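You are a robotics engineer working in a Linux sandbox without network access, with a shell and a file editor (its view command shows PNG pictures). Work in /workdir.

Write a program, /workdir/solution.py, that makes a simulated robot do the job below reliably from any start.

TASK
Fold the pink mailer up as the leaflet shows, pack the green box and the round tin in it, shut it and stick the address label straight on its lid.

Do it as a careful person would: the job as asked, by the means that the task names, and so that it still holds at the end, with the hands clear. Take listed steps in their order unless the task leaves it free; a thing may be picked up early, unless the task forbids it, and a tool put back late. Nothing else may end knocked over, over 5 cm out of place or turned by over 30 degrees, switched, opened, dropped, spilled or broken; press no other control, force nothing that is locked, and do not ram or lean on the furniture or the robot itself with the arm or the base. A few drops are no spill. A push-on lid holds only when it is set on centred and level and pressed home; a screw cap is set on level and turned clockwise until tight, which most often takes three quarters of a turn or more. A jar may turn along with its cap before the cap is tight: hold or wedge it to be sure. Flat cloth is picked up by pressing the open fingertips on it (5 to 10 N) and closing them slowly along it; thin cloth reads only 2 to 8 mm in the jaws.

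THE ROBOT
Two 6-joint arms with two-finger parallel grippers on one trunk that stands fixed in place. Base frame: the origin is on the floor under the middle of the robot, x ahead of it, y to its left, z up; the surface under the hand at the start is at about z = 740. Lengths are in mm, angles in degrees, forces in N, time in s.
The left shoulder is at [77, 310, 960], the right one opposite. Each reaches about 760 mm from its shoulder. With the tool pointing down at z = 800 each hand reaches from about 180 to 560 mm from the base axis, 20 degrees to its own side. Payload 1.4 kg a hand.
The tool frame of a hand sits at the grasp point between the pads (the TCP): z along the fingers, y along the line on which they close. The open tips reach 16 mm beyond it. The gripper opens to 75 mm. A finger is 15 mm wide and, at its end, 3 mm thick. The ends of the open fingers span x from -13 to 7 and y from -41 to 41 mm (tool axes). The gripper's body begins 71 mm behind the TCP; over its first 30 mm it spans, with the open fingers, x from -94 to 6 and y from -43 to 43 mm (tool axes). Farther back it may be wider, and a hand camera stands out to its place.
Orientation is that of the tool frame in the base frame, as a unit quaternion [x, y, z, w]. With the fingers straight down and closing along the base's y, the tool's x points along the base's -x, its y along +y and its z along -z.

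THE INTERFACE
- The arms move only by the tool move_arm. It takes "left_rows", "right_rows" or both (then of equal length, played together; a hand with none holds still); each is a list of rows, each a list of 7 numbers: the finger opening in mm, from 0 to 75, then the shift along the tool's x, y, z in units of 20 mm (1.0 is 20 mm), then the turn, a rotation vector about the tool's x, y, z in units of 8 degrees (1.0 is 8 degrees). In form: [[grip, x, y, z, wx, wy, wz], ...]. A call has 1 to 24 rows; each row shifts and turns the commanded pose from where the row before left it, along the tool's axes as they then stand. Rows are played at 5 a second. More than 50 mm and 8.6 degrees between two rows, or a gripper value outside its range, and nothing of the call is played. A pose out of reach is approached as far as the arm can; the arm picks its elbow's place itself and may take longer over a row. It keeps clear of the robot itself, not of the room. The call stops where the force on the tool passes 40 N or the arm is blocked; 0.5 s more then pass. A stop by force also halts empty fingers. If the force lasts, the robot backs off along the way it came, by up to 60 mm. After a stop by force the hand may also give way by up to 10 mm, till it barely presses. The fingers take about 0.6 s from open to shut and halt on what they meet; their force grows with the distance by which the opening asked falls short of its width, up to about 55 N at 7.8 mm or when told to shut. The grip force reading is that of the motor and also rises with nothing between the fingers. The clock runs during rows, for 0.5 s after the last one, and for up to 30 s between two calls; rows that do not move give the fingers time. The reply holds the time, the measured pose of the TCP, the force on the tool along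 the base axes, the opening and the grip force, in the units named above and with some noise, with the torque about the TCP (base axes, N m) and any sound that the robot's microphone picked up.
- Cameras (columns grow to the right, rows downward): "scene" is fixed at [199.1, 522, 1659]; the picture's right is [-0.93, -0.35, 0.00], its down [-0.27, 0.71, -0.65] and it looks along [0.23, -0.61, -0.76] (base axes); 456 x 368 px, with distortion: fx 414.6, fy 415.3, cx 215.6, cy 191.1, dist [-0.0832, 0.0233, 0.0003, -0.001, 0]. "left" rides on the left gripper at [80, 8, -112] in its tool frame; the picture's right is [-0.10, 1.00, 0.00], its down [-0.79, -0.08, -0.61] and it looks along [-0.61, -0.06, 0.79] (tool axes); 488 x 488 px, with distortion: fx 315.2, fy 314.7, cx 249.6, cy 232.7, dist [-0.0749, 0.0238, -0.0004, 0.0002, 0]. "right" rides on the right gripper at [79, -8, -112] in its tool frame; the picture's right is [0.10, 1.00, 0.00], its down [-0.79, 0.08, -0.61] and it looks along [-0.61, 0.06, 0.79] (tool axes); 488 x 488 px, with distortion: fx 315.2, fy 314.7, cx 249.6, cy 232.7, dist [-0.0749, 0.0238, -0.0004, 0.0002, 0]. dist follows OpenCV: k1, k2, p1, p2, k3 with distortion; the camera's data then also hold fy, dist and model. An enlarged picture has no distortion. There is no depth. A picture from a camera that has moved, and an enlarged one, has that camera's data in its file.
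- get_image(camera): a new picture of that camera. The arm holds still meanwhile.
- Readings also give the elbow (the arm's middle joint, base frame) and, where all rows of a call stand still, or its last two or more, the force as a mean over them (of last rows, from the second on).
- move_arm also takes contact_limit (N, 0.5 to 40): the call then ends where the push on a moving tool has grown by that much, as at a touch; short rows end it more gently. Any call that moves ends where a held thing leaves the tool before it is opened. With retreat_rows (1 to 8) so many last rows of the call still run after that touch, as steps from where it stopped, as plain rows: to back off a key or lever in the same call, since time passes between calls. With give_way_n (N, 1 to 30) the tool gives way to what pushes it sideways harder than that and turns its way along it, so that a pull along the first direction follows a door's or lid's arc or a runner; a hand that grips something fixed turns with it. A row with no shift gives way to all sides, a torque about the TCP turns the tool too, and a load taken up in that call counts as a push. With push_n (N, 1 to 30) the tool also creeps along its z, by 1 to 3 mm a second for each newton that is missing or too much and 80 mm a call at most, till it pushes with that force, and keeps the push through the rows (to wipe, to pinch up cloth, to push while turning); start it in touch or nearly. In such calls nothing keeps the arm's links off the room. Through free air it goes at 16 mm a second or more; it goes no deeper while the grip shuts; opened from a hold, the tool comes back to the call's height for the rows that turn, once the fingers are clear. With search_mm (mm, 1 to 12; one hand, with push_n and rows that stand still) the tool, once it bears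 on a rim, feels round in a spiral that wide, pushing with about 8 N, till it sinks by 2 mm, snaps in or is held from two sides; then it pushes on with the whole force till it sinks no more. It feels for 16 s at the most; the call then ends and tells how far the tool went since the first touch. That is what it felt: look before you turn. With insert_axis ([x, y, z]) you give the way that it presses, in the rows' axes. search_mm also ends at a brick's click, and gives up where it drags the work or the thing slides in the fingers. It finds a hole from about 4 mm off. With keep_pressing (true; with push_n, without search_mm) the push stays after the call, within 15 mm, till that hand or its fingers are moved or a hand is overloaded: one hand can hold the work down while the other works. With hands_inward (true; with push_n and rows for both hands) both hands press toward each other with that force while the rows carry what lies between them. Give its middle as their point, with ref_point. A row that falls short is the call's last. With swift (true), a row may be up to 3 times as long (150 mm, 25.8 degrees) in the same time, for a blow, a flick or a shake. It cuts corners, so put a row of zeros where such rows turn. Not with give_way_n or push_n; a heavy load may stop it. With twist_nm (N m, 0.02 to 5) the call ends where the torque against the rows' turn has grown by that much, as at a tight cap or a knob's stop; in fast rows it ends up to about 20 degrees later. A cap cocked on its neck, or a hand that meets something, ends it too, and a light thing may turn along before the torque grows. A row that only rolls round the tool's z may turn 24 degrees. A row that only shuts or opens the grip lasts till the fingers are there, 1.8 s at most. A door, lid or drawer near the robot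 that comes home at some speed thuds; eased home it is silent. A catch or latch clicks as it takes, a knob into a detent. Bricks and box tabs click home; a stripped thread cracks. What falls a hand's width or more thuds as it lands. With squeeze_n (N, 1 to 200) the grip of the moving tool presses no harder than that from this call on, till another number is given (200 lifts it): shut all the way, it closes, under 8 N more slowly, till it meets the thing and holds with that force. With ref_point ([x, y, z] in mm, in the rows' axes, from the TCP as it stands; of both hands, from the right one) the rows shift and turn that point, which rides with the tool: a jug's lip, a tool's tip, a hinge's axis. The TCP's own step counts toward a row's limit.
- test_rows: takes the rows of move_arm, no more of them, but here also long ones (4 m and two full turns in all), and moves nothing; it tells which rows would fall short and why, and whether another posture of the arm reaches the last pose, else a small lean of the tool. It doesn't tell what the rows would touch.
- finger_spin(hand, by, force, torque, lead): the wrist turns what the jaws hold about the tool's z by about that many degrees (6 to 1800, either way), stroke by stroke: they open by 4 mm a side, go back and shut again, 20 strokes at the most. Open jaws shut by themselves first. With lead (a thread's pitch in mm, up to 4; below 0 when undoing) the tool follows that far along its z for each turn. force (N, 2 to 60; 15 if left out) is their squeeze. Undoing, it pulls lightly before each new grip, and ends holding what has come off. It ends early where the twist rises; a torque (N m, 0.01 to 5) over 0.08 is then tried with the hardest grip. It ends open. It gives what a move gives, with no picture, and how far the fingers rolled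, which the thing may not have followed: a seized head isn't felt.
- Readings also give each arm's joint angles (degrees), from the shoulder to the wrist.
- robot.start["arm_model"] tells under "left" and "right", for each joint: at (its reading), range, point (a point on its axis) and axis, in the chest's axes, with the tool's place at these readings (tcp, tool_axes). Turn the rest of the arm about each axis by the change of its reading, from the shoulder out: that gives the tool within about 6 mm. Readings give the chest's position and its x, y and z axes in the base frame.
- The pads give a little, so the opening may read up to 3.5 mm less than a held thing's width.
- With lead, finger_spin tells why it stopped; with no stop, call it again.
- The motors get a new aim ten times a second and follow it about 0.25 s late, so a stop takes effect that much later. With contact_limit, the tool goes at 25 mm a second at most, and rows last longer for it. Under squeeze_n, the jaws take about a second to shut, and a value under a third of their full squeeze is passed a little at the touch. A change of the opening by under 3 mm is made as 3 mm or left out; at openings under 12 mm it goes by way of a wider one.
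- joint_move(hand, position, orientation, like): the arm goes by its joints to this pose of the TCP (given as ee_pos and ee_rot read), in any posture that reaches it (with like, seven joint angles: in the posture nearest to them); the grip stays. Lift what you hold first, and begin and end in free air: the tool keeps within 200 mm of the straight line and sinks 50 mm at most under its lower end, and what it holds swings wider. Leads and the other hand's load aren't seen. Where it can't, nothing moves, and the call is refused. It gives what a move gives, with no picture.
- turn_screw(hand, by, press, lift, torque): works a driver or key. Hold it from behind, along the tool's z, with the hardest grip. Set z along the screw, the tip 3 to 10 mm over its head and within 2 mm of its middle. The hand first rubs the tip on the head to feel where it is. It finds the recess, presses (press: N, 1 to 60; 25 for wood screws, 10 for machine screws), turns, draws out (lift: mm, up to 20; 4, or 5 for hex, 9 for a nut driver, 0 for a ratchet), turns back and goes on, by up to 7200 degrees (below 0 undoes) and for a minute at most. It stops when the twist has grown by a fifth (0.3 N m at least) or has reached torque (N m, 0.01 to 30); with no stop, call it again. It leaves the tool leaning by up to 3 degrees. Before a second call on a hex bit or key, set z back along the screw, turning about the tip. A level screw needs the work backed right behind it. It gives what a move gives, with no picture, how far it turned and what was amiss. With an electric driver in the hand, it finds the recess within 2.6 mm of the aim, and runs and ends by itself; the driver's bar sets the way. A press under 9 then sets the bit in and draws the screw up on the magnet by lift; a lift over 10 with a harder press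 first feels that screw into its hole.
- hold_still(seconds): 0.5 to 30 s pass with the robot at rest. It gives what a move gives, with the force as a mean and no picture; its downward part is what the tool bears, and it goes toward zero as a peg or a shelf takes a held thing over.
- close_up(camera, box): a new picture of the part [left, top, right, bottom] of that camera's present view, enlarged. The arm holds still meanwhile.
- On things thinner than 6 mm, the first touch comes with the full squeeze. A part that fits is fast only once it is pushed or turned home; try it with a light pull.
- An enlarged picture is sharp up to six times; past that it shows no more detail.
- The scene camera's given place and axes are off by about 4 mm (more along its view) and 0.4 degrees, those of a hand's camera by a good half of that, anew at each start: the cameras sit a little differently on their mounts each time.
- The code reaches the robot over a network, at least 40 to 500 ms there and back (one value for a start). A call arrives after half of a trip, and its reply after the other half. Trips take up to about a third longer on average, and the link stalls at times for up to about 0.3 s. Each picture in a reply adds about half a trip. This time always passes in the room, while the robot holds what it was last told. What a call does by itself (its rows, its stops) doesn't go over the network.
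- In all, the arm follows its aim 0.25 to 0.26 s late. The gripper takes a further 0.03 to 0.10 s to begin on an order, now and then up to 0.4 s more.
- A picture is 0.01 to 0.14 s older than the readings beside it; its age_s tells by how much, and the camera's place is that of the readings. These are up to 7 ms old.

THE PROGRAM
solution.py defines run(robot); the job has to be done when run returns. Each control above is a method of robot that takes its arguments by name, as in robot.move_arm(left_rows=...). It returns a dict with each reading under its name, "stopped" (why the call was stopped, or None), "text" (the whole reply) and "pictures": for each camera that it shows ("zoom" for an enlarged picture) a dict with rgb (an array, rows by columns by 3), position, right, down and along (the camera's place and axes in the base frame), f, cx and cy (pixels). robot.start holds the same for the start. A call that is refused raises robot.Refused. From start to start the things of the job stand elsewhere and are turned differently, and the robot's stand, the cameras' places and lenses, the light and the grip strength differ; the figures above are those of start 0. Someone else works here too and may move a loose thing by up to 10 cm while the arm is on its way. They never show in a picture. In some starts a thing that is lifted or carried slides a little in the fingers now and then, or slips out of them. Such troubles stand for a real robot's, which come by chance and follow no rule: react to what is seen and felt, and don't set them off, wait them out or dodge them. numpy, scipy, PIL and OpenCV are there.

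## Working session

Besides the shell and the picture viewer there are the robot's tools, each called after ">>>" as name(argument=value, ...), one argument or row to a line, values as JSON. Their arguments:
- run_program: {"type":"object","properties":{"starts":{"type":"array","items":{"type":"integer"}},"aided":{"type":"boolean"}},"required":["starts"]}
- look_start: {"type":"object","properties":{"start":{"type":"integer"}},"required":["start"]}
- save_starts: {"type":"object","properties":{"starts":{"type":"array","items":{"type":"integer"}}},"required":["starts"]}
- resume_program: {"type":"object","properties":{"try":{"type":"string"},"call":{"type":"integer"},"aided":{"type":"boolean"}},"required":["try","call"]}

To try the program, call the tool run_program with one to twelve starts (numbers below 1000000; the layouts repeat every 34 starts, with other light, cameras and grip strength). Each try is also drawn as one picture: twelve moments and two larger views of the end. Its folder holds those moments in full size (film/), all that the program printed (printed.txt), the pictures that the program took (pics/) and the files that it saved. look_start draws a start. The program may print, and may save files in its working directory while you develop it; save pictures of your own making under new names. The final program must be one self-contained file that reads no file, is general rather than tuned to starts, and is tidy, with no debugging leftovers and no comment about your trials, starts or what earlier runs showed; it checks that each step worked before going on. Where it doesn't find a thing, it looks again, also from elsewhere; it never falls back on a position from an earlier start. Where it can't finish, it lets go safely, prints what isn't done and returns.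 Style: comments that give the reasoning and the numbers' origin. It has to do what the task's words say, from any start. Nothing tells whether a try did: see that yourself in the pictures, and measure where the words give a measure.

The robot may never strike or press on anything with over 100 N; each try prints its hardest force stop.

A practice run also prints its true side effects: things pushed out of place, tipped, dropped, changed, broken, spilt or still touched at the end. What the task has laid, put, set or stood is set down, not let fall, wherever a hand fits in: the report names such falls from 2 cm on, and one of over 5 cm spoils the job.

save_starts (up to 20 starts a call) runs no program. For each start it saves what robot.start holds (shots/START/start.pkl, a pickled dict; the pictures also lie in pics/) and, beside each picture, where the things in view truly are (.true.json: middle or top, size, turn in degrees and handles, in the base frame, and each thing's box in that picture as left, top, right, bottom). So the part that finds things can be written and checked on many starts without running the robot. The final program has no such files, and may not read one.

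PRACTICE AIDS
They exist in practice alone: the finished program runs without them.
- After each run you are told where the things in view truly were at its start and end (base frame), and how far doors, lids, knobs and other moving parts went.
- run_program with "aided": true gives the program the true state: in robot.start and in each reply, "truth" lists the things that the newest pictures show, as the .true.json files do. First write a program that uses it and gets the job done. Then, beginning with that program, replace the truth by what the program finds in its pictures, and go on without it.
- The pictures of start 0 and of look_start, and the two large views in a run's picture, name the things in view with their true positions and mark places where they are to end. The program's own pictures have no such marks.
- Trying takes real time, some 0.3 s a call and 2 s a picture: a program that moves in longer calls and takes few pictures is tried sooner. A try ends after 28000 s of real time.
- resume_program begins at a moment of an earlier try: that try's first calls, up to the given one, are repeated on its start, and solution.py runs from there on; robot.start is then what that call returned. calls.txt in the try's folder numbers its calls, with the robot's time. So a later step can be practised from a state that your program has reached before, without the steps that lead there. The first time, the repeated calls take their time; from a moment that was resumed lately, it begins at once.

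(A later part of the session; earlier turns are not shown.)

View /workdir/tmp/s1.png

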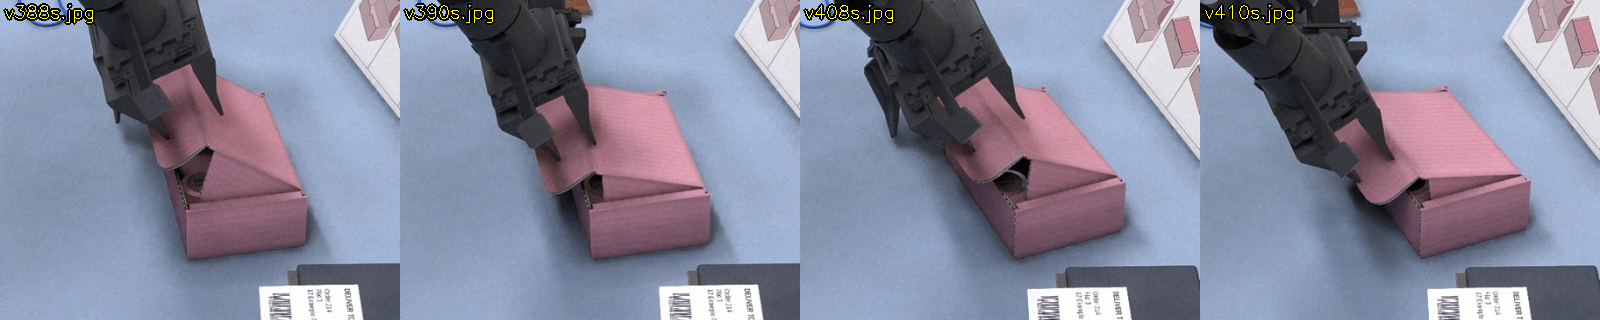

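```bash
cd /workdir && ls src && wc -l src/* && cat final.sh && diff -r old/src_110 src
```

```text
a_core.py
b_shape.py
c_model.py
d_see.py
e_hands.py
f_calibrate.py
g_bench.py
h_ways.py
head.txt
i_worker.py
j_planner.py
k_job.py
tail.txt
z_dev.py
   215 src/a_core.py
    79 src/b_shape.py
   144 src/c_model.py
   214 src/d_see.py
   164 src/e_hands.py
    27 src/f_calibrate.py
   124 src/g_bench.py
   193 src/h_ways.py
     9 src/head.txt
   167 src/i_worker.py
   115 src/j_planner.py
   843 src/k_job.py
    13 src/tail.txt
   205 src/z_dev.py
  2512 total
#!/bin/bash
cd /workdir; (cat src/head.txt; cat src/[a-y]_*.py | grep -v '^ *self\.peek('; cat src/tail.txt) > solution.py; python3 -m py_compile solution.py; grep -n "peek" solution.py; wc solution.py
diff -r old/src_110/h_ways.py src/h_ways.py
172,176c172,182
< # The tuck must point back at the lid by 115 degrees or so to pass inside the front wall.
< SHUTTING = [[over_ridge(6, 50, 0, 60, 60, 110), over_ridge(12, 62, 0, 60, 150, 200), over_ridge(18, 76, 0, 60, 230, 230),
<              over_ridge(25, 95, -2, 52, 250, 250)],
<             [over_ridge(28, 112, -2, 42, 220, 250, 0.5, 32)] + [over_ridge(34, 118, 2, 34, 220, 230, 1, 32)] * 2,
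<             [over_ridge(lid, tuck, lean, 34, 250, 200, 1, 32) for lid, tuck, lean in ((48, 118, 16), (60, 118, 28), (71, 116, 36))],
---
> def shutting(ahead=0.0):
>     """The ways that fold the tuck down, squeeze it against the lid, carry both into the box, let the tuck
>     go, and press the lid home. The tuck must point back at the lid by 115 degrees or so to pass inside
>     the front wall. `ahead` is the angle by which an earlier try has left the lid leaning forward."""
>     def on(lid, tuck, lean, *more):
>         return over_ridge(lid + ahead, tuck, lean + ahead * np.interp(tuck, [50, 95], [0.25, 1]), *more)
> 
>     return [[on(6, 50, 0, 60, 60, 110), on(12, 62, 0, 60, 150, 200), on(18, 76, 0, 60, 230, 230), on(25, 95, -2, 52, 250, 250)],
>             [on(28, 112, -2, 42, 220, 250, 0.5, 32)] + [on(34, 118, 2, 34, 220, 230, 1, 32)] * 2,
>             [over_ridge(lid, tuck, lean, 34, 250, 200, 1, 32)
>              for lid, tuck, lean in ((48, 118, 16), (60, 118, 28), (71, 116, 36)) if lid > 34 + ahead],
177a184,188
> 
> 
> def on_wall(press):
>     """Both fingertips on the side wall's top, the hand laid so far out that lid and tuck swing past it."""
>     return At((-26, 81, 63.5), held(90, 56), 30, (0, 0, -press))
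diff -r old/src_110/k_job.py src/k_job.py
89c89
<     return [("right", at) for at in (SHUTTING[0][-1], SHUTTING[2][-1], SHUTTING[-1][-1])] + label_needs()
---
>     return [("right", way[-1]) for way in shutting()[::2]] + label_needs()
682d681
<         self.stand_by("left")
683a683,689
>         if lid > 40:
>             raise Failed("the lid is too far down for its tuck to be folded")
>         ahead = max(lid - 5, 0)
>         folding, squeezing, carrying, *pressing = shutting(ahead)
>         # The push that folds the tuck slants by some 25 degrees, about as much as the table's friction bears.
>         steady = on_wall(7 + ahead / 4)
>         self.hold_base("left", steady)
686c692,705
<         for way in SHUTTING:
---
>         self.move("right", folding, 40)
>         self.peek("s")
>         self.move("right", squeezing, 40)
>         self.peek("s"); log('GRIP', self.hands.reply["right_grip_force"])
>         # The tuck's crease pushes the jaws apart with some 4 N, and bears the hand up.
>         sunk = self.hands.goal["right"].tip[2] - self.hands.pose("right")[0][2]
>         if self.hands.reply["right_grip_force"] < 1.5 and sunk > 4:
>             raise Failed("the tuck flap has slipped out of the jaws")
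>         # No time is lost here: a tuck that creeps to over 90 degrees would not press on the front wall.
>         ways = {"left": ([steady.off(), steady.off(0, 0, 10, out=50)], 120), "right": (carrying, 40)}
>         self.play({side: self.hands.track(side, [self.at(side, at) for at in way], speed) for side, (way, speed) in ways.items()})
>         self.holds["left"] = None
>         self.peek("s"); log('GRIP', self.hands.reply["right_grip_force"])
>         for way in pressing:
689c708
<         self.move("right", [SHUTTING[-1][-1].off(0, 0, z) for z in (0, 25, 70)], 60)
---
>         self.move("right", [pressing[-1][-1].off(0, 0, z) for z in (0, 25, 70)], 60)
690a710
>         self.stand_by("left")
```

```bash
cd /workdir && sed -n 1,420p src/k_job.py
```

```text
# ---------------------------------------------------------------------------- the job

def overbent(back):
    return on_lid(back, 0, press=4, bend=np.interp(back, [70, 140], [180, 340]))


def at_ease(angle):
    """The lid held at this angle with its own crease giving 20 degrees: then nothing pushes the base along."""
    return on_lid(angle - 20, 0, angle)


def back_needs(side, back):
    down, leaning = pinch(20, 3)
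    holds = [on_base("back", 18)] + ([down.off(0, 0, 45), down, leaning[-1]] if back < 10 else [])
    work = [under_lid(max(back, 12), 0, 142, 14), under_lid(max(back, 12)), under_lid(max(back, 45)), on_lid(79, 0, 85)]
    return [(OTHER[side], at) for at in holds] + [(side, at) for at in work]


def overbend_needs(side, angle):
    return [(OTHER[side], on_base("lid", 14))] + [(side, at) for at in (at_ease(angle), overbent(100), overbent(140))]


def pressing_front(force):
    at = before_front(136, 0)
    return touch(at.tip - at.grip / 2 * at.R[:, 1], at.R, at.grip, -1, force * along(-65))


def front_needs(side):
    holds = [on_lid(62, 0).off(0, 0, 36), on_lid(62, 0), on_base("front", 22)]
    work = [before_front(30, 0).off(-28, 0, 0, out=out) for out in (50, 0)] + [before_front(90, 5), pressing_front(17)]
    return [(OTHER[side], at) for at in holds] + [(side, at) for at in work]


EARS = {"back ear": 155, "front ear": 140}  # the front ears are bent somewhat already, by the front wall's overbending


def ear_needs(side, mailer):
    work = [at for ear, most in EARS.items() for at in way_behind(ear, mailer, 0)[1:] + [behind_flap(ear, mailer, most, 2)]]
    return [(OTHER[side], on_front(0, 5))] + [(side, at) for at in work]


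ROLLED = {"outer": 90, "top": 82, "inner": 97, "back ear": 89, "front ear": 89, "front": 88, "back": 89}
UNDER_FLAP = under_side(11, 121, 24, 48, 56, pitch=15)


def beside_lid(back, lid, wing=0):
    """The way in from the side to the leaning lid, the front finger before a wing that stands inward."""
    astride = on_lid(back, 75 if wing > 20 else 60, lid).but(R=held(90, 45, -2)).off(-6 if wing > 20 else 8, 0, 0)
    return [astride.off(0, 80, 25), astride]


def side_needs(side, first):
    work = [UNDER_FLAP.off(0, 38, 4), UNDER_FLAP, on_side(28, 70, 0, 4), on_side(90, 0, 0, -3, 21), ROLL_UP[1], ROLL_UP[-1], ROLL_IN[3], on_roll(21, 0, 12)]
    holds = beside_lid(68, 68) + [on_lid(back, 0, press=7) for back in (80, 92)]
    holds, work = (holds, work) if first else ([], work + [before_wing(-28), before_wing(50)])
    return [(OTHER[side], at) for at in holds + [on_front(0, 5)]] + [(side, at) for at in work]


def in_box(name, z, grip, pitch):
    """The green box goes in across the middle and is pushed back; the tin goes in before it."""
    return At((2, 0, z), held(90, pitch, 6), grip) if name == "green box" else At((-18, 0, z), held(180, pitch), grip)


def pack_needs():
    return [("left", in_box(name, z, 60, pitch)) for name, pitch in zip(LOOSE, (0, 20)) for z in (5, 100)]


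def on_top(u, v, z=0.0, press=0.0, grip=26):
    return At((u, v, LID_TOP + z), held(90, 6), grip, (0, 0, -press))


def over_lid(depth, z, grip, lean=60):
    """The hand that holds the label; where the label first touches, it slides some 6 mm on."""
    return at_label(depth - 5, LID_TOP + z, grip, lean)


LID_TOP = 58.5
SHUT_FOLDS = {"lid": 91, "tuck": 89}
TUCK_PITCH = {"left": 30, "right": 15}  # the left hand only holds the tuck, and reaches farther when tipped


def label_needs():
    return [("right", over_lid(12, 3, 0)), ("right", over_lid(-24, 16, 12)), ("left", on_top(18, 0, press=8))]


def lid_needs():
    return [("right", way[-1]) for way in shutting()[::2]] + label_needs()


def flap_needs():
    wings = way_behind("wing", None, 0)[1:] + [behind_flap("wing", None, 152, 3)]
    both = [(side, at) for side in SIDES for at in wings + [on_tuck(0, 0, 6, pitch=TUCK_PITCH[side])]]
    return both + [("right", on_tuck(74, 0, 6, 1))] + lid_needs()


class Job(Planner):
    TRIES = 5

    def __init__(self, robot):
        super().__init__(robot)
        self.holds = dict.fromkeys(SIDES)
        self.worked, self.locked = set(), set()  # creases bent since the last look, and those that can move no more
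        self.packed, self.pressed, self.view = set(), False, None
        self.tried, self.taken_at = 0, None  # tries at this step so far; where the thing in the left hand lay

    def at(self, side, at):
        return at.into(side, self.mailer.origin, self.mailer.yaw)

    def move(self, side, way, speed=120, **options):
        """Plays a way that is given for the left hand in the mailer's axes."""
        self.go(side, [self.at(side, at) for at in way], speed, **options)

    def reach(self, side, way, speed=120, **options):
        """Like move, but from wherever the hand is."""
        self.travel(side, self.at(side, way[0]))
        self.move(side, way[1:], speed, **options)

    def fold(self, side, name):
        return self.mailer.folds[name if name in PANELS else f"{side} {name}"]

    def expect(self, side, folds, locked=False):
        folds = {name if name in PANELS else f"{side} {name}": angle for name, angle in folds.items()}
        self.mailer = self.mailer.folded(folds)
        (self.locked if locked else self.worked).update(folds)

    def measure(self, views):
        """A crease just bent may be at any angle. So may those that a passing hand can brush, but a change
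        there needs stronger evidence. The others are only measured anew, unless they are still flat."""
        gains = {name: np.inf for name, angle in self.mailer.folds.items() if angle}
        gains |= dict.fromkeys(("back", "lid", views[0].side + " wing"), 20) | dict.fromkeys(self.worked, 6)
        fixed = self.locked | ({"base", "front"} if "front" in self.holds.values() else {"base"})
        hanging = "lid" in self.holds.values() and self.mailer.folds["back"] < 82
        return recognise(views, self.mailer, 6 if hanging else 0.5, {name: gains[name] for name in PANELS if name in gains.keys() - fixed})

    def look(self, side, az=145):
        """Finds the mailer and its folds anew; if the picture does not bear them out, also from elsewhere.
        A flap that is seen edge-on does not show, so fresh folds always get two views."""
        views = []
        for az, pitch, distance in ((az, 15, 400), (az + (45 if az < 135 else -38), 22, 420), (130, 8, 480)):
            self.face(side, self.mailer.at(20, 0, 30), az + SIGN[side] * self.mailer.yaw, pitch, distance=distance)
            views.append(self.hands.view(side))
            if len(views) > 1 or not self.worked - {"front"}:
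                state = self.measure(views)
                if state.support > 0.65:
                    break
        else:
            self.worked = set(PANELS)
            state = self.measure(views)
        if state.support < 0.4:
            raise Failed("the mailer cannot be made out")
        self.mailer, self.worked, self.view = state.placed(*state.place), set(), views[-1]
        # Someone may have moved a loose thing, or the mailer may have pushed it.
        masks = colour_masks(self.view, self.table[side])
        for name in set(LOOSE) & set(self.bench.blocks):
            block = spot(self.view, masks, name)
            if block and block.misfit < 1.5 and 15 < norm(block.centre - self.bench.blocks[name].centre) < 130:
                self.bench.note(name, block)
        return self.view

    # ------------------------------------------------------------------------ holding

    def grasp(self, side, squeeze=200):
        """Shuts the jaws, which takes its time under a limited squeeze. Gives the width of what they hold."""
        for _ in range(4):
            self.go(side, [self.hands.goal[side].but(grip=0)] * 4, squeeze_n=squeeze)
            if self.hands.reply[side + "_grip_force"] > min(squeeze / 2, 20) or self.hands.width(side) < 0.5:
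                break
        return self.hands.width(side)

    def let_go(self, side):
        if self.holds[side]:
            here = self.hands.goal[side]
            wide = 62 if self.holds[side] in LOOSE else here.grip if here.grip > 20 else 36
            leaving = [here.off(0, 0, 10, out=20, grip=wide), here.off(0, 0, 15, out=80, grip=wide)]
            if self.holds[side] == "tuck":
                leaving = [here.off(*self.mailer.R @ [0, 62 * SIGN[side], 18], grip=wide)]
            self.go(side, [here.off(), here.off(grip=wide)] + leaving, squeeze_n=200)
            self.holds[side] = None

    def hold_base(self, side, at):
        self.let_go(side)
        self.reach(side, [at.off(0, 0, 25, out=50), at.off(0, 0, 14)])
        self.holds[side] = "base"
        self.move(side, [at.off(0, 0, -1), at], 40)

    def hold_front(self, side):
        if self.holds[side] != "front":
            self.let_go(side)
            angle = min(self.fold(side, "front"), 90) - 2
            self.reach(side, [on_front(30, 0, angle).off(out=75), on_front(30, 0, angle)])
            self.holds[side] = "front"
            self.move(side, [on_front(20, 0, angle), on_front(0, 0, angle), on_front(0, 5), on_front(0, 5)], squeeze_n=200)
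            self.expect(side, {"front": 88})
            if not 0.8 < self.hands.width(side) < 5:
                raise Failed("the front wall is not in the jaws")

    def hold_lid(self, side):
        """Takes the lid from the side, and draws it to 80 degrees."""
        self.let_go(side)
        back = min(self.fold(side, "back"), 84)
        self.reach(side, beside_lid(back, back + self.fold(side, "lid"), self.fold(side, "wing")))
        self.holds[side] = "lid"
        self.move(side, [on_lid(back / 2 + 40, 30).but(R=held(90, 45, -8))] + [on_lid(80, 0)] * 2, squeeze_n=200)
        if not 0.8 < self.hands.width(side) < 5:
            raise Failed("the lid is not in the jaws")

    def hold_tuck(self, side):
        if self.holds[side] != "tuck":
            self.let_go(side)
            holding = on_tuck(0, 0, 6, pitch=TUCK_PITCH[side])
            astride = At((self.mailer.spot("tuck", 251, 26) - self.mailer.origin) @ self.mailer.R, holding.R, 40)
            self.reach(side, [astride.off(0, 62, 14), astride])
            self.holds[side] = "tuck"
            self.move(side, [astride.but(grip=0)] * 3 + [holding], squeeze_n=200)
            self.expect(side, {"lid": 90 - self.fold(side, "back"), "tuck": 0})
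            if not 0.8 < self.hands.width(side) < 5:
                raise Failed("the tuck flap is not in the jaws")

    def stand_by(self, side):
        """Takes a hand out of the other one's way."""
        self.let_go(side)
        if SIGN[side] * (self.hands.goal[side].tip - self.mailer.origin) @ self.mailer.R[:, 1] < 190:
            self.face(side, self.mailer.at(0, SIGN[side] * 160, 0), 120, 15)

    # ------------------------------------------------------------------------ making room

    def find(self, name):
        """Looks at a thing from near by, and all round the bench if it is not where it was seen last."""
        side, last = "right" if name == "label" else "left", self.bench.blocks.get(name)
        targets = [(vec(x, SIGN[side] * y, TABLE), 170) for x, y in ((470, 260), (600, 200), (330, 300), (560, 380), (450, 100), (380, 450))]
        targets = ([(last.centre, 170), (last.centre, 100)] if last else []) + targets
        for _ in range(12):
            if not targets:
                break
            target, az = targets.pop(0)
            self.face(side, target, az, 12, distance=330)
            view = self.hands.view(side)
            block = spot(view, colour_masks(view, self.table[side]), name)
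            if block and (block.misfit < 1.5 and block.range < 520 or last and norm(block.centre - last.centre) < 130):
                self.bench.note(name, block)
                if norm(block.centre - target) < 40:
                    return block
                targets.insert(0, (block.centre, az))
        raise Failed(f"the {name} is nowhere to be seen")

    def slide(self, name, room):
        if any(self.holds.values()):
            self.recover()
        self.stand_by("right")
        block = self.find(name)
        at, shift = self.best_slide(name, room)
        self.travel("left", at.off(0, 0, 40))
        self.go("left", [at.off(0, 0, 10)])
        self.go("left", [at.off(), at], 40)
        # The soft arm trails by about a centimetre under the thing's friction.
        shift = shift + 8 * unit(shift)
        self.go("left", [at.but(tip=at.tip + shift)], 70)
        here = self.hands.pose("left")[0]
        self.go("left", [at.but(tip=here).off(0, 0, 8), at.but(tip=here).off(0, 0, 50)])
        block.centre[:2] = here[:2]
        self.look("left")
        return self.find(name)

    def choose(self, options, first=None, favourite=None, folds=None):
        """Of several ways to do a piece of work, {hand: needs}, the best one and the place for it. `first`
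        tells what each needs where the mailer is now, `folds` how it will be folded by then.
        Loose things in the way are slid aside, unless a hand has the lid."""
        def best(skip):
            now, self.mailer = self.mailer, self.mailer.folded(folds or {})
            plans = [(side, *self.best_place(needs, skip)) for side, needs in options.items()]
            cost, side, place = min([(cost + self.cost_here(first[side] if first else [], skip) + 20 * (favourite == OTHER[side]), side, place)
                                     for side, place, cost in plans])
            room, self.mailer = self.room(place, options[side]), now
            return cost, side, place, room

        for _ in range(3):
            cost, side, place, _ = best(())
            if cost < 40 or "lid" in self.holds.values():
                break
            freed, _, _, room = best(LOOSE)
            if freed > cost - 25:
                break
            self.slide(min((name for name in LOOSE if name in self.bench.blocks), key=lambda name: self.bench.blocks[name].gap(room)), room)
        return side, place

    def drag(self, side, hold, place):
        """Drags the mailer with the fingertips pressed on it. They slip by about a seventh of the way."""
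        self.stand_by(OTHER[side])
        self.hold_base(side, hold)
        start, goal = self.at(side, hold), hold.into(side, *level(place))
        pull = 2 * unit(goal.tip - start.tip)
        self.go(side, [start.but(push=start.push + pull)])
        self.haul(side, goal.but(push=goal.push + pull), 60, 5)
        self.mailer = self.mailer.placed(*(0.85 * place + 0.15 * self.mailer.place))
        self.let_go(side)
        self.look(side)

    def lay_out(self):
        """Gives the hand that is to lift the lid. If neither can where the blank lies, it is dragged."""
        for _ in range(4):
            options = {side: back_needs(side, self.fold(side, "back")) for side in SIDES}
            cost, side = min((self.cost_here(needs), side) for side, needs in options.items())
            if cost < 45:
                break
            hold = on_base("back", 10)
            side, place = self.choose(options, {side: [(OTHER[side], hold)] for side in SIDES})
            if norm(place - self.mailer.place) > 1:
                self.drag(OTHER[side], hold, place)
        return side

    def shift(self, side, hold, place):
        """Moves the mailer, which the hand holds in this way, just clear of the table. Tells whether it did."""
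        if norm(place - self.mailer.place) < 1:
            return False
        self.move(side, [hold.off(0, 0, 2)])
        self.mailer = self.mailer.placed(*place)
        self.move(side, [hold.off(0, 0, 2)] * 3, 80)
        return True

    def carry(self, side, needs):
        """The hand takes the front wall, and carries the mailer to where the work can be done."""
        other, taking = OTHER[side], [on_front(30).off(out=75), on_front(0)]
        cost = {hand: self.cost_here([(hand, at) for at in taking], LOOSE) for hand in SIDES}
        # If the mailer lies badly for this hand, the other one brings it.
        helpers = [other] if self.holds[side] != "front" and cost[side] > cost[other] + 150 else []
        place = self.choose({side: needs + [(hand, on_front(0)) for hand in helpers]})[1]
        for hand in helpers + [side]:
            self.stand_by(OTHER[hand])
            self.hold_front(hand)
            if self.shift(hand, on_front(0), place):
                self.move(hand, [on_front(0, 5)])

    # ------------------------------------------------------------------------ folding

    def pinch_up(self, side):
        """The bite holds only if the outer fingertip stands right on the table, so the hand's tilt is varied."""
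        for tilt in (1.2, 0, 2.5, -1, 4):
            down, leaning = pinch(20, tilt)
            self.reach(side, [down.off(0, 0, 45), down.off(0, 0, 28)], squeeze_n=200)
            self.move(side, [down.off(0, 0, 14)], 40)
            self.holds[side] = "edge"
            self.move(side, [down.off(0, 0, 2), down], 40)
            self.move(side, [down.but(grip=grip) for grip in (68, 62, 62)])
            self.move(side, leaning, 40)
            self.peek()
            if self.hands.reply[side + "_grip_force"] > 2:
                return
            self.let_go(side)
            self.look(side, 110)
        raise Failed("the blank's edge slips out of the jaws")

    def lift_lid(self, side, angle):
        """One hand gets a finger under the lid, raises it to this angle, and takes hold of it."""
        holder, start = OTHER[side], min(max(self.fold(side, "back"), 12), angle - 12)
        beside = under_lid(start, 0, 142, 14)
        self.reach(side, [beside.off(0, 10, 50), beside])
        if self.fold(side, "back") < 10:
            self.pinch_up(holder)
        self.holds[side] = "lid"
        self.move(side, [beside, under_lid(start, 0, 100, 12), under_lid(start, 0, 60, 8)], 80)
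        if self.holds[holder]:
            self.go(holder, [self.hands.goal[holder].but(grip=66)] * 2)
        self.hold_base(holder, on_base("back", 18))
        self.peek()
        self.move(side, [under_lid(back) for back in np.r_[np.arange(start, angle - 9, 4), angle - 8]], 60)
        self.peek()
        holding = on_lid(angle - 6, 0, angle, bend=150)
        self.move(side, [holding.off(-10, 0, 0, grip=20)] + [holding] * 3, 60)
        if not 0.8 < self.hands.width(side) < 5:
            raise Failed("the lid is not in the jaws")

    def overbending(self, side):
        """The angle at which this hand can take the lid: the lower, the farther that stays from the other
        wrist. And what each hand needs to bend the wall over; the other one must first take the lid from it."""
        angle = next((angle for angle in (70, 78) if self.cost_here([(side, on_lid(angle - 6, 0, angle)), (side, at_ease(angle))]) < 35), 85)
        handing = [(side, at_ease(angle))] + [(OTHER[side], at) for at in beside_lid(angle - 20, angle)]
        return angle, {side: overbend_needs(side, angle), OTHER[side]: handing + overbend_needs(OTHER[side], angle)}

    def raise_back(self):
        # Room for the overbending is made while both hands are still free.
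        side = self.lay_out()
        angle, options = self.overbending(side)
        self.choose(options, favourite=side, folds={"back": angle - 20, "lid": 20})
        side = self.lay_out()
        holder = OTHER[side]
        self.look(holder, 110)
        angle, options = self.overbending(side)
        self.lift_lid(side, angle)
        self.move(side, [at_ease(angle)], 60)
        self.expect(side, {"back": angle - 20, "lid": 20})
        self.stand_by(holder)
        bender, place = self.choose(options, favourite=side)
        if self.shift(side, at_ease(angle).off(0, 0, 3), place):
            self.look(holder)
        if bender != side:
            self.holds[bender] = "lid"
            self.reach(bender, beside_lid(angle - 20, angle) + [at_ease(angle).but(grip=30)] + [at_ease(angle)] * 3, 80)
            if not 0.8 < self.hands.width(bender) < 5:
                raise Failed("the lid is not in the jaws")
            self.stand_by(side)
            side, holder = bender, side
        self.peek()
        self.hold_base(holder, on_base("lid", 14))
        self.move(side, [overbent(back) for back in np.r_[np.arange(angle, 135, 10), 140]], 80)
        self.hands.wait(12)
        self.peek()
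        resting = on_lid(76, 0, max(angle, 78))
        self.move(side, [on_lid(back, 0, press=2, bend=4 * (back - 70)) for back in (125, 110, 95)] + [resting], 80)
        self.move(side, [resting.but(grip=50)] * 2 + [resting.off(0, 80, 25, grip=50)])
        self.holds[side] = None
        self.let_go(holder)
        self.expect(side, {"back": 72, "lid": 0})
        self.look(side, 110)

    def raise_front(self):
        back, lid, front = (self.mailer.folds[name] for name in ("back", "lid", "front"))
        side, place = self.choose({side: front_needs(side) for side in SIDES},
                                  {side: [(OTHER[side], at) for at in beside_lid(back, back + lid)] for side in SIDES})
```

```bash
cd /workdir && sed -n 420,843p src/k_job.py
```

```text
                                  {side: [(OTHER[side], at) for at in beside_lid(back, back + lid)] for side in SIDES})
        holder, start = OTHER[side], max(front, 30)
        self.stand_by(side)
        self.hold_lid(holder)
        # Hanging by its lid, the mailer sags till the back crease is at 72 degrees or less. Held 3 degrees
        # nose up and lifted, it lets a finger in under the front wall.
        hang = min(back - 4, 72) - 3
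        level_hold = on_lid(hang + 2, 0, hang + lid)
        lifted = level_hold.off(0, 0, max(41 - 57.5 * sind(front), 3))
        self.move(holder, [on_lid(82, 0).off(0, 0, 15)], 80)
        self.mailer = self.mailer.placed(*place)
        self.move(holder, [lifted] * 2, 80)
        self.peek()
        under = before_front(start, 0, 1).off(np.interp(start, [30, 55], [4, 0]), 0, 3)
        clear = under.off(-np.interp(start, [30, 55], [32, 7]), 0, 2)
        self.reach(side, [clear.off(out=50), clear, under], 80)
        self.holds[side] = "edge"
        self.move(holder, [level_hold, level_hold.but(grip=50)], 60)
        self.peek()
        # A wall that was flat slides a little down the finger.
        self.mailer = self.mailer.placed(*self.mailer.at(np.interp(front, [10, 55], [7, -2]), 0, 0)[:2], self.mailer.yaw)
        self.hold_base(holder, on_base("front", 22))
        self.peek()

        def against(angle):
            return before_front(angle, np.interp(angle, [30, 50, 90, 135], [2.5, 4, 5, 6]))

        self.move(side, [against(angle) for angle in np.arange(start, 134, 5)] + [against(136)], 60)
        self.peek()
        # At 135 degrees the wall jams, with its ears on the side flaps. It must go 12 degrees further, but
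        # no more, or the ears stay bent far back. So the force is dosed by how far the fingertip sinks.
        self.move(side, [pressing_front(9)] * 2)
        jammed, force = self.hands.pose(side)[0], 14
        for _ in range(6):
            self.move(side, [pressing_front(force)])
            self.hands.wait(1.5)
            force = min(force + np.clip(6 - norm(self.hands.pose(side)[0] - jammed), -3, 3), 27)
        self.peek()
        leaving = [before_front(angle, 0) for angle in (95, 80, 70)]
        self.move(side, [against(angle) for angle in (136, 125, 110)] + leaving + [leaving[-1].off(0, 0, 50)], 60)
        self.holds[side] = None
        self.expect(side, {"front": 86, "left front ear": -11, "right front ear": -11})
        self.let_go(holder)
        self.look(side, 150)

    def sweep(self, side, flap, most, force, seconds):
        """Sweeps an ear or a wing inward with the shut fingers."""
        start = self.fold(side, flap)
        way = way_behind(flap, self.mailer, start)
        self.reach(side, way[:2])
        self.holds[side] = "edge"
        self.move(side, way[2:], 70)
        angles = [start + 2] + [angle for angle in np.linspace(15, most, 9) if angle > start + 6]
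        self.move(side, [behind_flap(flap, self.mailer, angle, np.interp(angle - start, [0, 30, 135], [0.5, 0.8 * force, force])) for angle in angles], 60)
        self.hands.wait(seconds)
        leaving = [behind_flap(flap, self.mailer, angle) for angle in (120, 100, 80, 65)]
        self.move(side, leaving + [leaving[-1].off(0, 45, 25), leaving[-1].off(0, 60, 35 if flap == "wing" else 75)], 80)
        self.holds[side] = None
        self.expect(side, {flap: 85})

    def fold_ears(self, side):
        self.carry(OTHER[side], ear_needs(side, self.mailer))
        self.look(side)
        for ear, most in EARS.items():
            # An ear that stands out by over 10 degrees would jam the side wall.
            for more in (0, 8):
                if self.fold(side, ear) < 80:
                    self.sweep(side, ear, most + more, 2, 6)
                    self.look(side)

    def clear_wing(self, side):
        """Once the back wall is held upright, the rising side flap would catch on the wing's edge.
        Pushing the wing back leaves it and the lid a centimetre farther off."""
        lid, wing = min(self.fold(side, "back") + self.fold(side, "lid"), 90), max(self.fold(side, "wing"), 0)
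        way = [before_wing(back, 0, lid, share * wing) for back, share in ((-28, 1), (0, 1), (0, 0.5), (0, 0))]
        self.reach(side, [way[0].off(out=80)] + way + [before_wing(50, 2.5, lid)], 80)
        self.hands.wait(3)
        self.move(side, [before_wing(-5, 0, lid), before_wing(-10, 0, lid).off(out=80)], 80)
        self.expect(side, {"wing": -10} if "lid" in self.holds.values() else {"wing": -10, "lid": -5})

    def bend_side(self, side):
        """Lifts the side flap and bends the two creases of the wall's top."""
        holder = OTHER[side]
        self.carry(holder, side_needs(side, not self.locked))
        if self.locked:
            self.clear_wing(side)
        self.look(side, 160)
        if self.fold(side, "outer") < 25:
            # With the mailer lifted, a finger fits under the flap.
            held_down = self.hands.goal[holder]
            self.reach(side, [UNDER_FLAP.off(0, 38, 74), UNDER_FLAP.off(0, 38, 4)])
            self.go(holder, [held_down.off(0, 0, 33)])
            self.holds[side] = "edge"
            self.move(side, [UNDER_FLAP], 60)
            self.go(holder, [held_down.off(), held_down], 50)
            self.move(side, [under_side(outer, 121, 24, 46, 44, 1.5) for outer in (20, 32, 44)] + [under_side(45, WALL, -4, 45, 40, 1.5)], 80)
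            outer = 45
        else:
            outer = min(self.fold(side, "outer"), 70)
            self.reach(side, [on_side(outer, 0, 44).off(out=85), on_side(outer, 0, 36)], 80)
            self.holds[side] = "edge"
        self.move(side, [on_side(outer, 0, 14, -1)])
        if not 0.8 < self.grasp(side, 30) < 5:
            raise Failed("the side flap is not in the jaws")
        self.move(side, [on_side(38, 30, 0, 3), on_side(28, 70, 0, 4), on_side(50, 40, 0, -1), on_side(70, 20, 0, -2, 21), on_side(90, 0, 0, -3, 21)], 70)
        self.move(side, [on_side(70, 15, 0), on_side(50, 28, 0), on_side(50, 28, 30), on_side(50, 28, 30).off(out=75)], squeeze_n=200)
        self.holds[side] = None
        self.expect(side, {"outer": 46, "top": 30})
        self.look(side, 160)

    def astray(self, side):
        """Height counts half, for the springy flap bears the hand up even where all goes well."""
        return norm((self.hands.pose(side)[0] - self.hands.goal[side].tip) * [1, 1, 0.5]) > 12

    def roll_side(self, side):
        holder, first = OTHER[side], not self.locked
        self.carry(holder, side_needs(side, first))
        if first:
            self.let_go(holder)
            self.look(holder)
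            self.hold_lid(holder)
            self.move(holder, [on_lid(80, 0, press=7)], 50)
            self.expect(side, {"back": 78, "lid": 2})
        # A wing that stands in by 10 degrees is already in the flap's way.
        for again in (False, True):
            if self.fold(side, "wing") > (5 if first else -4 - self.fold(side, "lid")):
                self.clear_wing(side)
            elif again:
                break
            self.look(side, 160)
        self.reach(side, ROLL_UP, 80)
        self.holds[side], self.hands.heard = "wall", ""
        # A hand that stays well off its way has caught on something, and going on would only crumple the wall.
        latched, leaving = False, [at.off() for at in ROLL_UP[-2::-1]]
        if not self.astray(side):
            # The back ear goes into the wall only with the back wall upright; the first wall then keeps it so.
            if first:
                self.move(holder, [on_lid(92, 0, press=7)], 50)
            self.move(side, ROLL_IN[:4], 50)
            leaving = [ROLL_IN[1], ROLL_IN[0].off(0, 0, 50)]
        if not self.astray(side):
            self.move(side, ROLL_IN[4:] + [on_roll(16, 0)] * 2, squeeze_n=50)
            latched, leaving = self.hands.width(side) < 12 and self.seat_tabs(side), [on_roll(21, 26), on_roll(90, 26).off(-6, 0, 0)]
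        self.move(side, leaving, squeeze_n=200)
        self.holds[side] = None
        if latched:
            self.expect(side, ROLLED, locked=True)
        else:
            self.expect(side, {"outer": 50, "top": 50, "inner": 35, "wing": self.fold(side, "wing")})
        self.let_go(holder)
        self.look(side, 160)

    def seat_tabs(self, side):
        """A light grip slides down both walls, which are 9.4 mm thick together, and takes the inner
        one's tabs home. Tells whether they clicked."""
        for grip in (8.0, 7.2, 8.8):
            self.move(side, [on_roll(18, 22), on_roll(28, 22)], squeeze_n=200)
            self.move(side, [on_roll(28, opening) for opening in (17, 13, grip, grip)])
            for at in (on_roll(21, grip, 13), on_roll(21, grip, 22), on_roll(16, 14, 5)):
                if "click" not in self.hands.heard:
                    self.move(side, [at] * 2, 30)
            if "click" in self.hands.heard:
                return True
        return False

    # ------------------------------------------------------------------------ packing and shutting

    def bring(self, needs):
        """Takes the made-up mailer to where the work can be done, unless it stands there."""
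        place, cost = self.best_place(needs)
        if self.fold("right", "lid") < 25 and norm(place - self.mailer.place) > 1:
            self.carry("right", needs)
        elif self.fold("right", "lid") > 80 and self.cost_here(needs) > cost + 60:
            self.drag("left", on_top(0, 0, press=10), place)
        self.stand_by("right")

    def inside(self, name):
        """Looks whether a thing lies in the mailer: a third of its top must show over the base.
        The tin's bright lid mirrors the pink walls, so it is told by brightness."""
        view = self.look("left", 100)
        pixels = view.project(grid(np.arange(-46, 47, 2), np.arange(-70, 59, 2), [20]) @ self.mailer.R.T + self.mailer.origin)
        green = pick(colour_masks(view, self.table["left"])["green box"][0], pixels) > 0
        light = pick(view.rgb[..., 1], pixels)
        shown = green if name == "green box" else light > 1.4 * np.median(light[~green])
        return 4 * shown.sum() > np.prod(THINGS[name][0][:2]) / 3

    def gone(self, block):
        """A last look before the fingers go down: does bare table show where the thing was?"""
        view = self.hands.view("left")
        top = block.centre + (grid([-0.3, 0, 0.3], [-0.25, 0, 0.25], [0.5]) * block.size) @ rz(block.yaw).T
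        return pick(colour_masks(view, self.table["left"])["bare"], view.project(top)).mean() > 0.3

    def pick_up(self, name):
        """Gives the pitch with which the hand holds the thing."""
        block = self.find(name)
        for _ in range(2):
            if self.best_grip(name)[2] > 45:
                block = self.slide(name, self.outline(self.mailer.place))
        grip, pitch, _ = self.best_grip(name)
        self.travel("left", grip.off(0, 0, 70))
        if self.gone(block):
            raise Failed(f"the {name} has been moved")
        self.go("left", [grip.off(0, 0, 26), grip], 80)
        self.holds["left"] = name
        if not 36 < self.grasp("left", 15) < 47:
            raise Failed(f"the {name} is not in the jaws")
        self.taken_at = grip.but(grip=0)
        self.go("left", [self.taken_at.off(0, 0, 70)])
        self.load["left"] = balls((np.outer([-0.5, 0, 0.5], rz(block.yaw)[:, 0]) * (block.size[0] - block.size[1]) + 5 * UP) @ grip.R + TIP * UP, 24)
        del self.bench.blocks[name]
        return pitch

    def put_in(self, name, pitch):
        self.travel("left", self.at("left", in_box(name, 100, 0, pitch)))
        if self.hands.width("left") < 36:
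            raise Failed(f"the {name} slipped out")
        self.move("left", [in_box(name, 30, 0, pitch), in_box(name, 7, 0, pitch)], 80)
        self.load["left"], self.taken_at = np.zeros((0, 4)), None
        self.move("left", [in_box(name, 7, 56, pitch)] * 3 + [in_box(name, 32, 56, pitch)], squeeze_n=200)
        if name == "green box":
            stick = At((-28, 0, 10), held(90), 0)
            self.move("left", [in_box(name, 32, 0, pitch), stick.off(0, 0, 22), stick])
            self.move("left", [At((3, 0, 10), held(90, 0, 8), 0, (1.5, 0, 0))], 60)
            self.move("left", [stick.off(18, 0, 2), stick.off(18, 0, 90)])
        else:
            self.move("left", [in_box(name, 100, 56, pitch)])
        self.holds["left"] = None

    def pack(self, name):
        self.bring(pack_needs())
        if not self.inside(name):
            self.put_in(name, self.pick_up(name))
            if not self.inside(name):
                raise Failed(f"the {name} does not show in the mailer")
        self.packed.add(name)

    def fold_wing(self, side):
        holder = OTHER[side]
        if self.holds[holder] != "tuck":
            if max(self.fold(each, "wing") for each in SIDES) < 60:
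                self.bring(flap_needs())
            self.stand_by(side)
            self.look(holder)
            self.hold_tuck(holder)
        self.look(side)
        self.sweep(side, "wing", 152, 3, 4)
        self.look(side)

    def bend_tuck(self):
        self.stand_by("left")
        self.hold_tuck("right")
        self.move("right", [on_tuck(tuck, 0, 6, min(tuck / 16, 1)) for tuck in (8, 16, 30, 45, 60, 74)], 60)
        self.hands.wait(4)
        self.move("right", [on_tuck(60, 0, 3, 0.5), on_tuck(45, 0), on_tuck(45, 30), on_tuck(45, 30).off(out=40)], 80)
        self.holds["right"] = None
        self.expect("right", {"tuck": 43})
        self.look("right", 110)

    def shut(self):
        if self.tried:
            self.bring(lid_needs())
            self.look("right", 110)
        lid, tuck = self.fold("right", "lid") + self.fold("right", "back") - 90, self.fold("right", "tuck")
        if lid > 40:
            raise Failed("the lid is too far down for its tuck to be folded")
        ahead = max(lid - 5, 0)
        folding, squeezing, carrying, *pressing = shutting(ahead)
        # The push that folds the tuck slants by some 25 degrees, about as much as the table's friction bears.
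        steady = on_wall(7 + ahead / 4)
        self.hold_base("left", steady)
        self.reach("right", [over_ridge(lid, tuck, 5, 60).off(0, 0, 30), over_ridge(lid, tuck, 2, 60).off(0, 0, 4)], 80)
        self.holds["right"] = "ridge"
        self.move("right", folding, 40)
        self.peek("s")
        self.move("right", squeezing, 40)
        self.peek("s"); log('GRIP', self.hands.reply["right_grip_force"])
        # The tuck's crease pushes the jaws apart with some 4 N, and bears the hand up.
        sunk = self.hands.goal["right"].tip[2] - self.hands.pose("right")[0][2]
        if self.hands.reply["right_grip_force"] < 1.5 and sunk > 4:
            raise Failed("the tuck flap has slipped out of the jaws")
        # No time is lost here: a tuck that creeps to over 90 degrees would not press on the front wall.
        ways = {"left": ([steady.off(), steady.off(0, 0, 10, out=50)], 120), "right": (carrying, 40)}
        self.play({side: self.hands.track(side, [self.at(side, at) for at in way], speed) for side, (way, speed) in ways.items()})
        self.holds["left"] = None
        self.peek("s"); log('GRIP', self.hands.reply["right_grip_force"])
        for way in pressing:
            self.move("right", way, 40)
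        self.hands.wait(3)
        self.move("right", [pressing[-1][-1].off(0, 0, z) for z in (0, 25, 70)], 60)
        self.holds["right"] = None
        self.stand_by("left")
        self.expect("right", SHUT_FOLDS)
        self.look("right", 110)

    def lay_label(self):
        self.bring(label_needs())
        self.stand_by("left")
        label = self.find("label")

        def at_feeder(depth, z, grip, lean):
            return at_label(depth, z, grip, lean).into("right", label.centre, label.yaw)

        # The flatter the hand lies the less it bends the label, but the nearer its wrist comes to the stand.
        lean = min((60, 52, 45, 40), key=lambda lean: self.strain("right", at_feeder(-22, 2, 30, lean), ("label", "feeder")) - lean / 2)
        self.travel("right", at_feeder(-24, 25, 30, lean))
        self.go("right", [at_feeder(-22, 2, 30, lean), at_feeder(12, 2, 30, lean)], 60)
        self.go("right", [at_feeder(12, 3, grip, lean) for grip in (15, 0, 0)], squeeze_n=200)
        self.go("right", [at_feeder(8, 25, 0, lean), at_feeder(-5, 70, 0, lean)], 50)
        self.reach("right", [over_lid(12, 85, 0), over_lid(25, 50, 0)], 50)
        self.peek("held")
        self.move("right", [over_lid(24, 38, 0)], 50)
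        self.move("right", [over_lid(17, 22, 0), over_lid(13, 8, 0), over_lid(12, 3, 0)], 40)
        # The glue holds on to the lower finger, so the other hand keeps the label down while that one leaves.
        other = self.hands.spheres("right")

        def cost(at):
            at, arm = self.at("left", at), self.hands.arm["left"]
            return self.strain("left", at) + shortfall(sphere_gap(arm_at(arm.real(arm.solve(at.tip, at.R)), at.grip), other), 35) ** 2 / 4

        press = min((on_top(14, 0, press=8).but(R=held(*pose)) for pose in grid([90, 110], [6, 25, 35], [0, -10])), key=cost)
        self.reach("left", [press.off(0, 50, 80), press.off(0, 0, 25)])
        self.move("left", [press.off(), press], 40)
        self.move("right", [over_lid(15, 8, 12)] * 3, 40)
        self.move("right", [over_lid(4, 9, 12), over_lid(-8, 10, 12), over_lid(-24, 16, 12)], 30)
        self.move("left", [press.off(), press.off(0, 0, 30), press.off(0, 90, 90)])
        self.move("right", [over_lid(-30, 45, 12, 55)])
        self.stand_by("right")
        self.look("left", 100)

    def label_on_lid(self):
        """Where the last look shows the label on the lid, as (u, v, skew); None if it does not."""
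        spots = grid(np.arange(-50, 51, 2), np.arange(-74, 75, 2), [LID_TOP])
        pixels = self.view.project(spots @ self.mailer.R.T + self.mailer.origin)
        white = (pick(~self.view.pink & ~self.view.dark, pixels) > 0).astype(np.uint8).reshape(51, -1)
        white = cv2.morphologyEx(white, cv2.MORPH_OPEN, np.ones((5, 5))).ravel() > 0
        if 4 * white.sum() > 2400:  # half of the label
            middle, _, skew = cv2.minAreaRect(spots[white, :2].astype(np.float32))
            return vec(*middle, wrap(skew, 90))

    def press_label(self):
        """Dabs the label down all over with both fingertips; rubbing would drag the light box along."""
        self.stand_by("right")
        u, v, _ = self.label_on_lid()
        self.travel("left", self.at("left", on_top(u, v, 40, grip=40)))
        dabs = grid([0, 20, -20], [0, 8, 16, -8, -16])
        self.move("left", [on_top(u + du, v + dv, z, press, 40) for dv, du in dabs for z, press in ((7, 0), (0, 0), (0, 4), (0, 4), (0, 0), (7, 0))], 80)
        self.move("left", [on_top(u, v, 70)])
        self.look("left", 100)
        self.pressed = self.label_on_lid() is not None

    # ------------------------------------------------------------------------ all of it

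    def look_round(self):
        """Calibrates the arms, and maps the bench with the blank and the things on it."""
        views = self.learn_arms()
        self.table = {side: table_colour([view for view in views if view.side == side]) for side in SIDES}
        for side in SIDES:
            for x, y, az, pitch in ((560, 250, 165, 22), (430, 330, 180, 5)):
                self.face(side, vec(x, SIGN[side] * y, TABLE), az, pitch, distance=400)
                views.append(self.hands.view(side))
        masks = [colour_masks(view, self.table[view.side]) for view in views]
        things = {}
        for name in THINGS:
            found = [block for block in (spot(view, mask, name) for view, mask in zip(views, masks)) if block]
            if found:
                things[name] = min(found, key=lambda block: block.misfit + block.range / 300)
        self.bench = survey(views, masks, self.mailer, things)

    def insist(self, what, creases, done, attempt, *args):
        """Tries a step until the pictures show it done."""
        for self.tried in range(self.TRIES):
            if done():
                return
            try:
                attempt(*args)
            except Failed as why:
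                print(f"{what}: {why}")
                self.worked.update(creases)
                self.recover()
            seen = "".join(f", {name} at {self.mailer.folds[name]:.0f} degrees" for name in creases)
            print(f"{self.hands.reply['t']:.0f} s, {what}: {'done' if done() else 'not yet'}{seen}")
        if not done():
            raise Failed(f"{self.TRIES} tries were not enough")

    def release(self):
        """Sets down what is carried, and lets go: first with the hand that works, then with the one that holds."""
        if self.taken_at and self.hands.width("left") > 30:
            with suppress(Failed):
                self.travel("left", self.taken_at.off(0, 0, 70))
                self.go("left", [self.taken_at], 60)
        self.taken_at = None
        for side in sorted(SIDES, key=lambda side: self.holds[side] in ("base", "front", "lid", "tuck")):
            with suppress(Failed):
                self.let_go(side)
            self.holds[side], self.load[side] = None, np.zeros((0, 4))

    def recover(self):
        self.release()
        self.stand_by("right")
        self.look("left")

    def steps(self):
        """The leaflet's steps: each with the creases it works on, the test for it, and the work."""
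        fold = self.fold
        yield "raising the back wall", ["back", "lid"], lambda: fold("left", "back") > 55, self.raise_back
        # A front wall that leans out by over 7 degrees keeps its ear from going into the side wall.
        yield "raising the front wall", ["front"], lambda: fold("left", "front") > (83.5 if self.tried < 2 else 78), self.raise_front
        for side in SIDES:
            ears = [f"{side} {ear}" for ear in EARS]
            yield f"folding the {side} ears in", ears, lambda: min(fold(side, ear) for ear in EARS) >= 70, self.fold_ears, side
        for side in SIDES[::-1]:
            wall = [f"{side} {name}" for name in ("outer", "top", "inner")]
            yield f"bending the {side} flap", wall, lambda: fold(side, "outer") > 24 and fold(side, "top") + fold(side, "inner") > 12, self.bend_side, side
            yield f"rolling the {side} wall", wall, lambda: f"{side} inner" in self.locked, self.roll_side, side
        for name in LOOSE:
            yield f"packing the {name}", [], lambda: name in self.packed, self.pack, name
        for side in SIDES[::-1]:
            yield f"folding the {side} wing in", [f"{side} wing"], lambda: fold(side, "wing") > 82, self.fold_wing, side
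            self.expect(side, {"wing": fold(side, "wing")}, locked=True)
        yield "bending the tuck flap", ["lid", "tuck"], lambda: fold("right", "tuck") > 35, self.bend_tuck
        yield "shutting the lid", ["lid", "tuck"], lambda: fold("right", "back") + fold("right", "lid") > 174, self.shut
        self.expect("left", SHUT_FOLDS, locked=True)
        yield "laying the label on", [], lambda: self.label_on_lid() is not None, self.lay_label
        yield "pressing the label down", [], lambda: self.pressed, self.press_label
```

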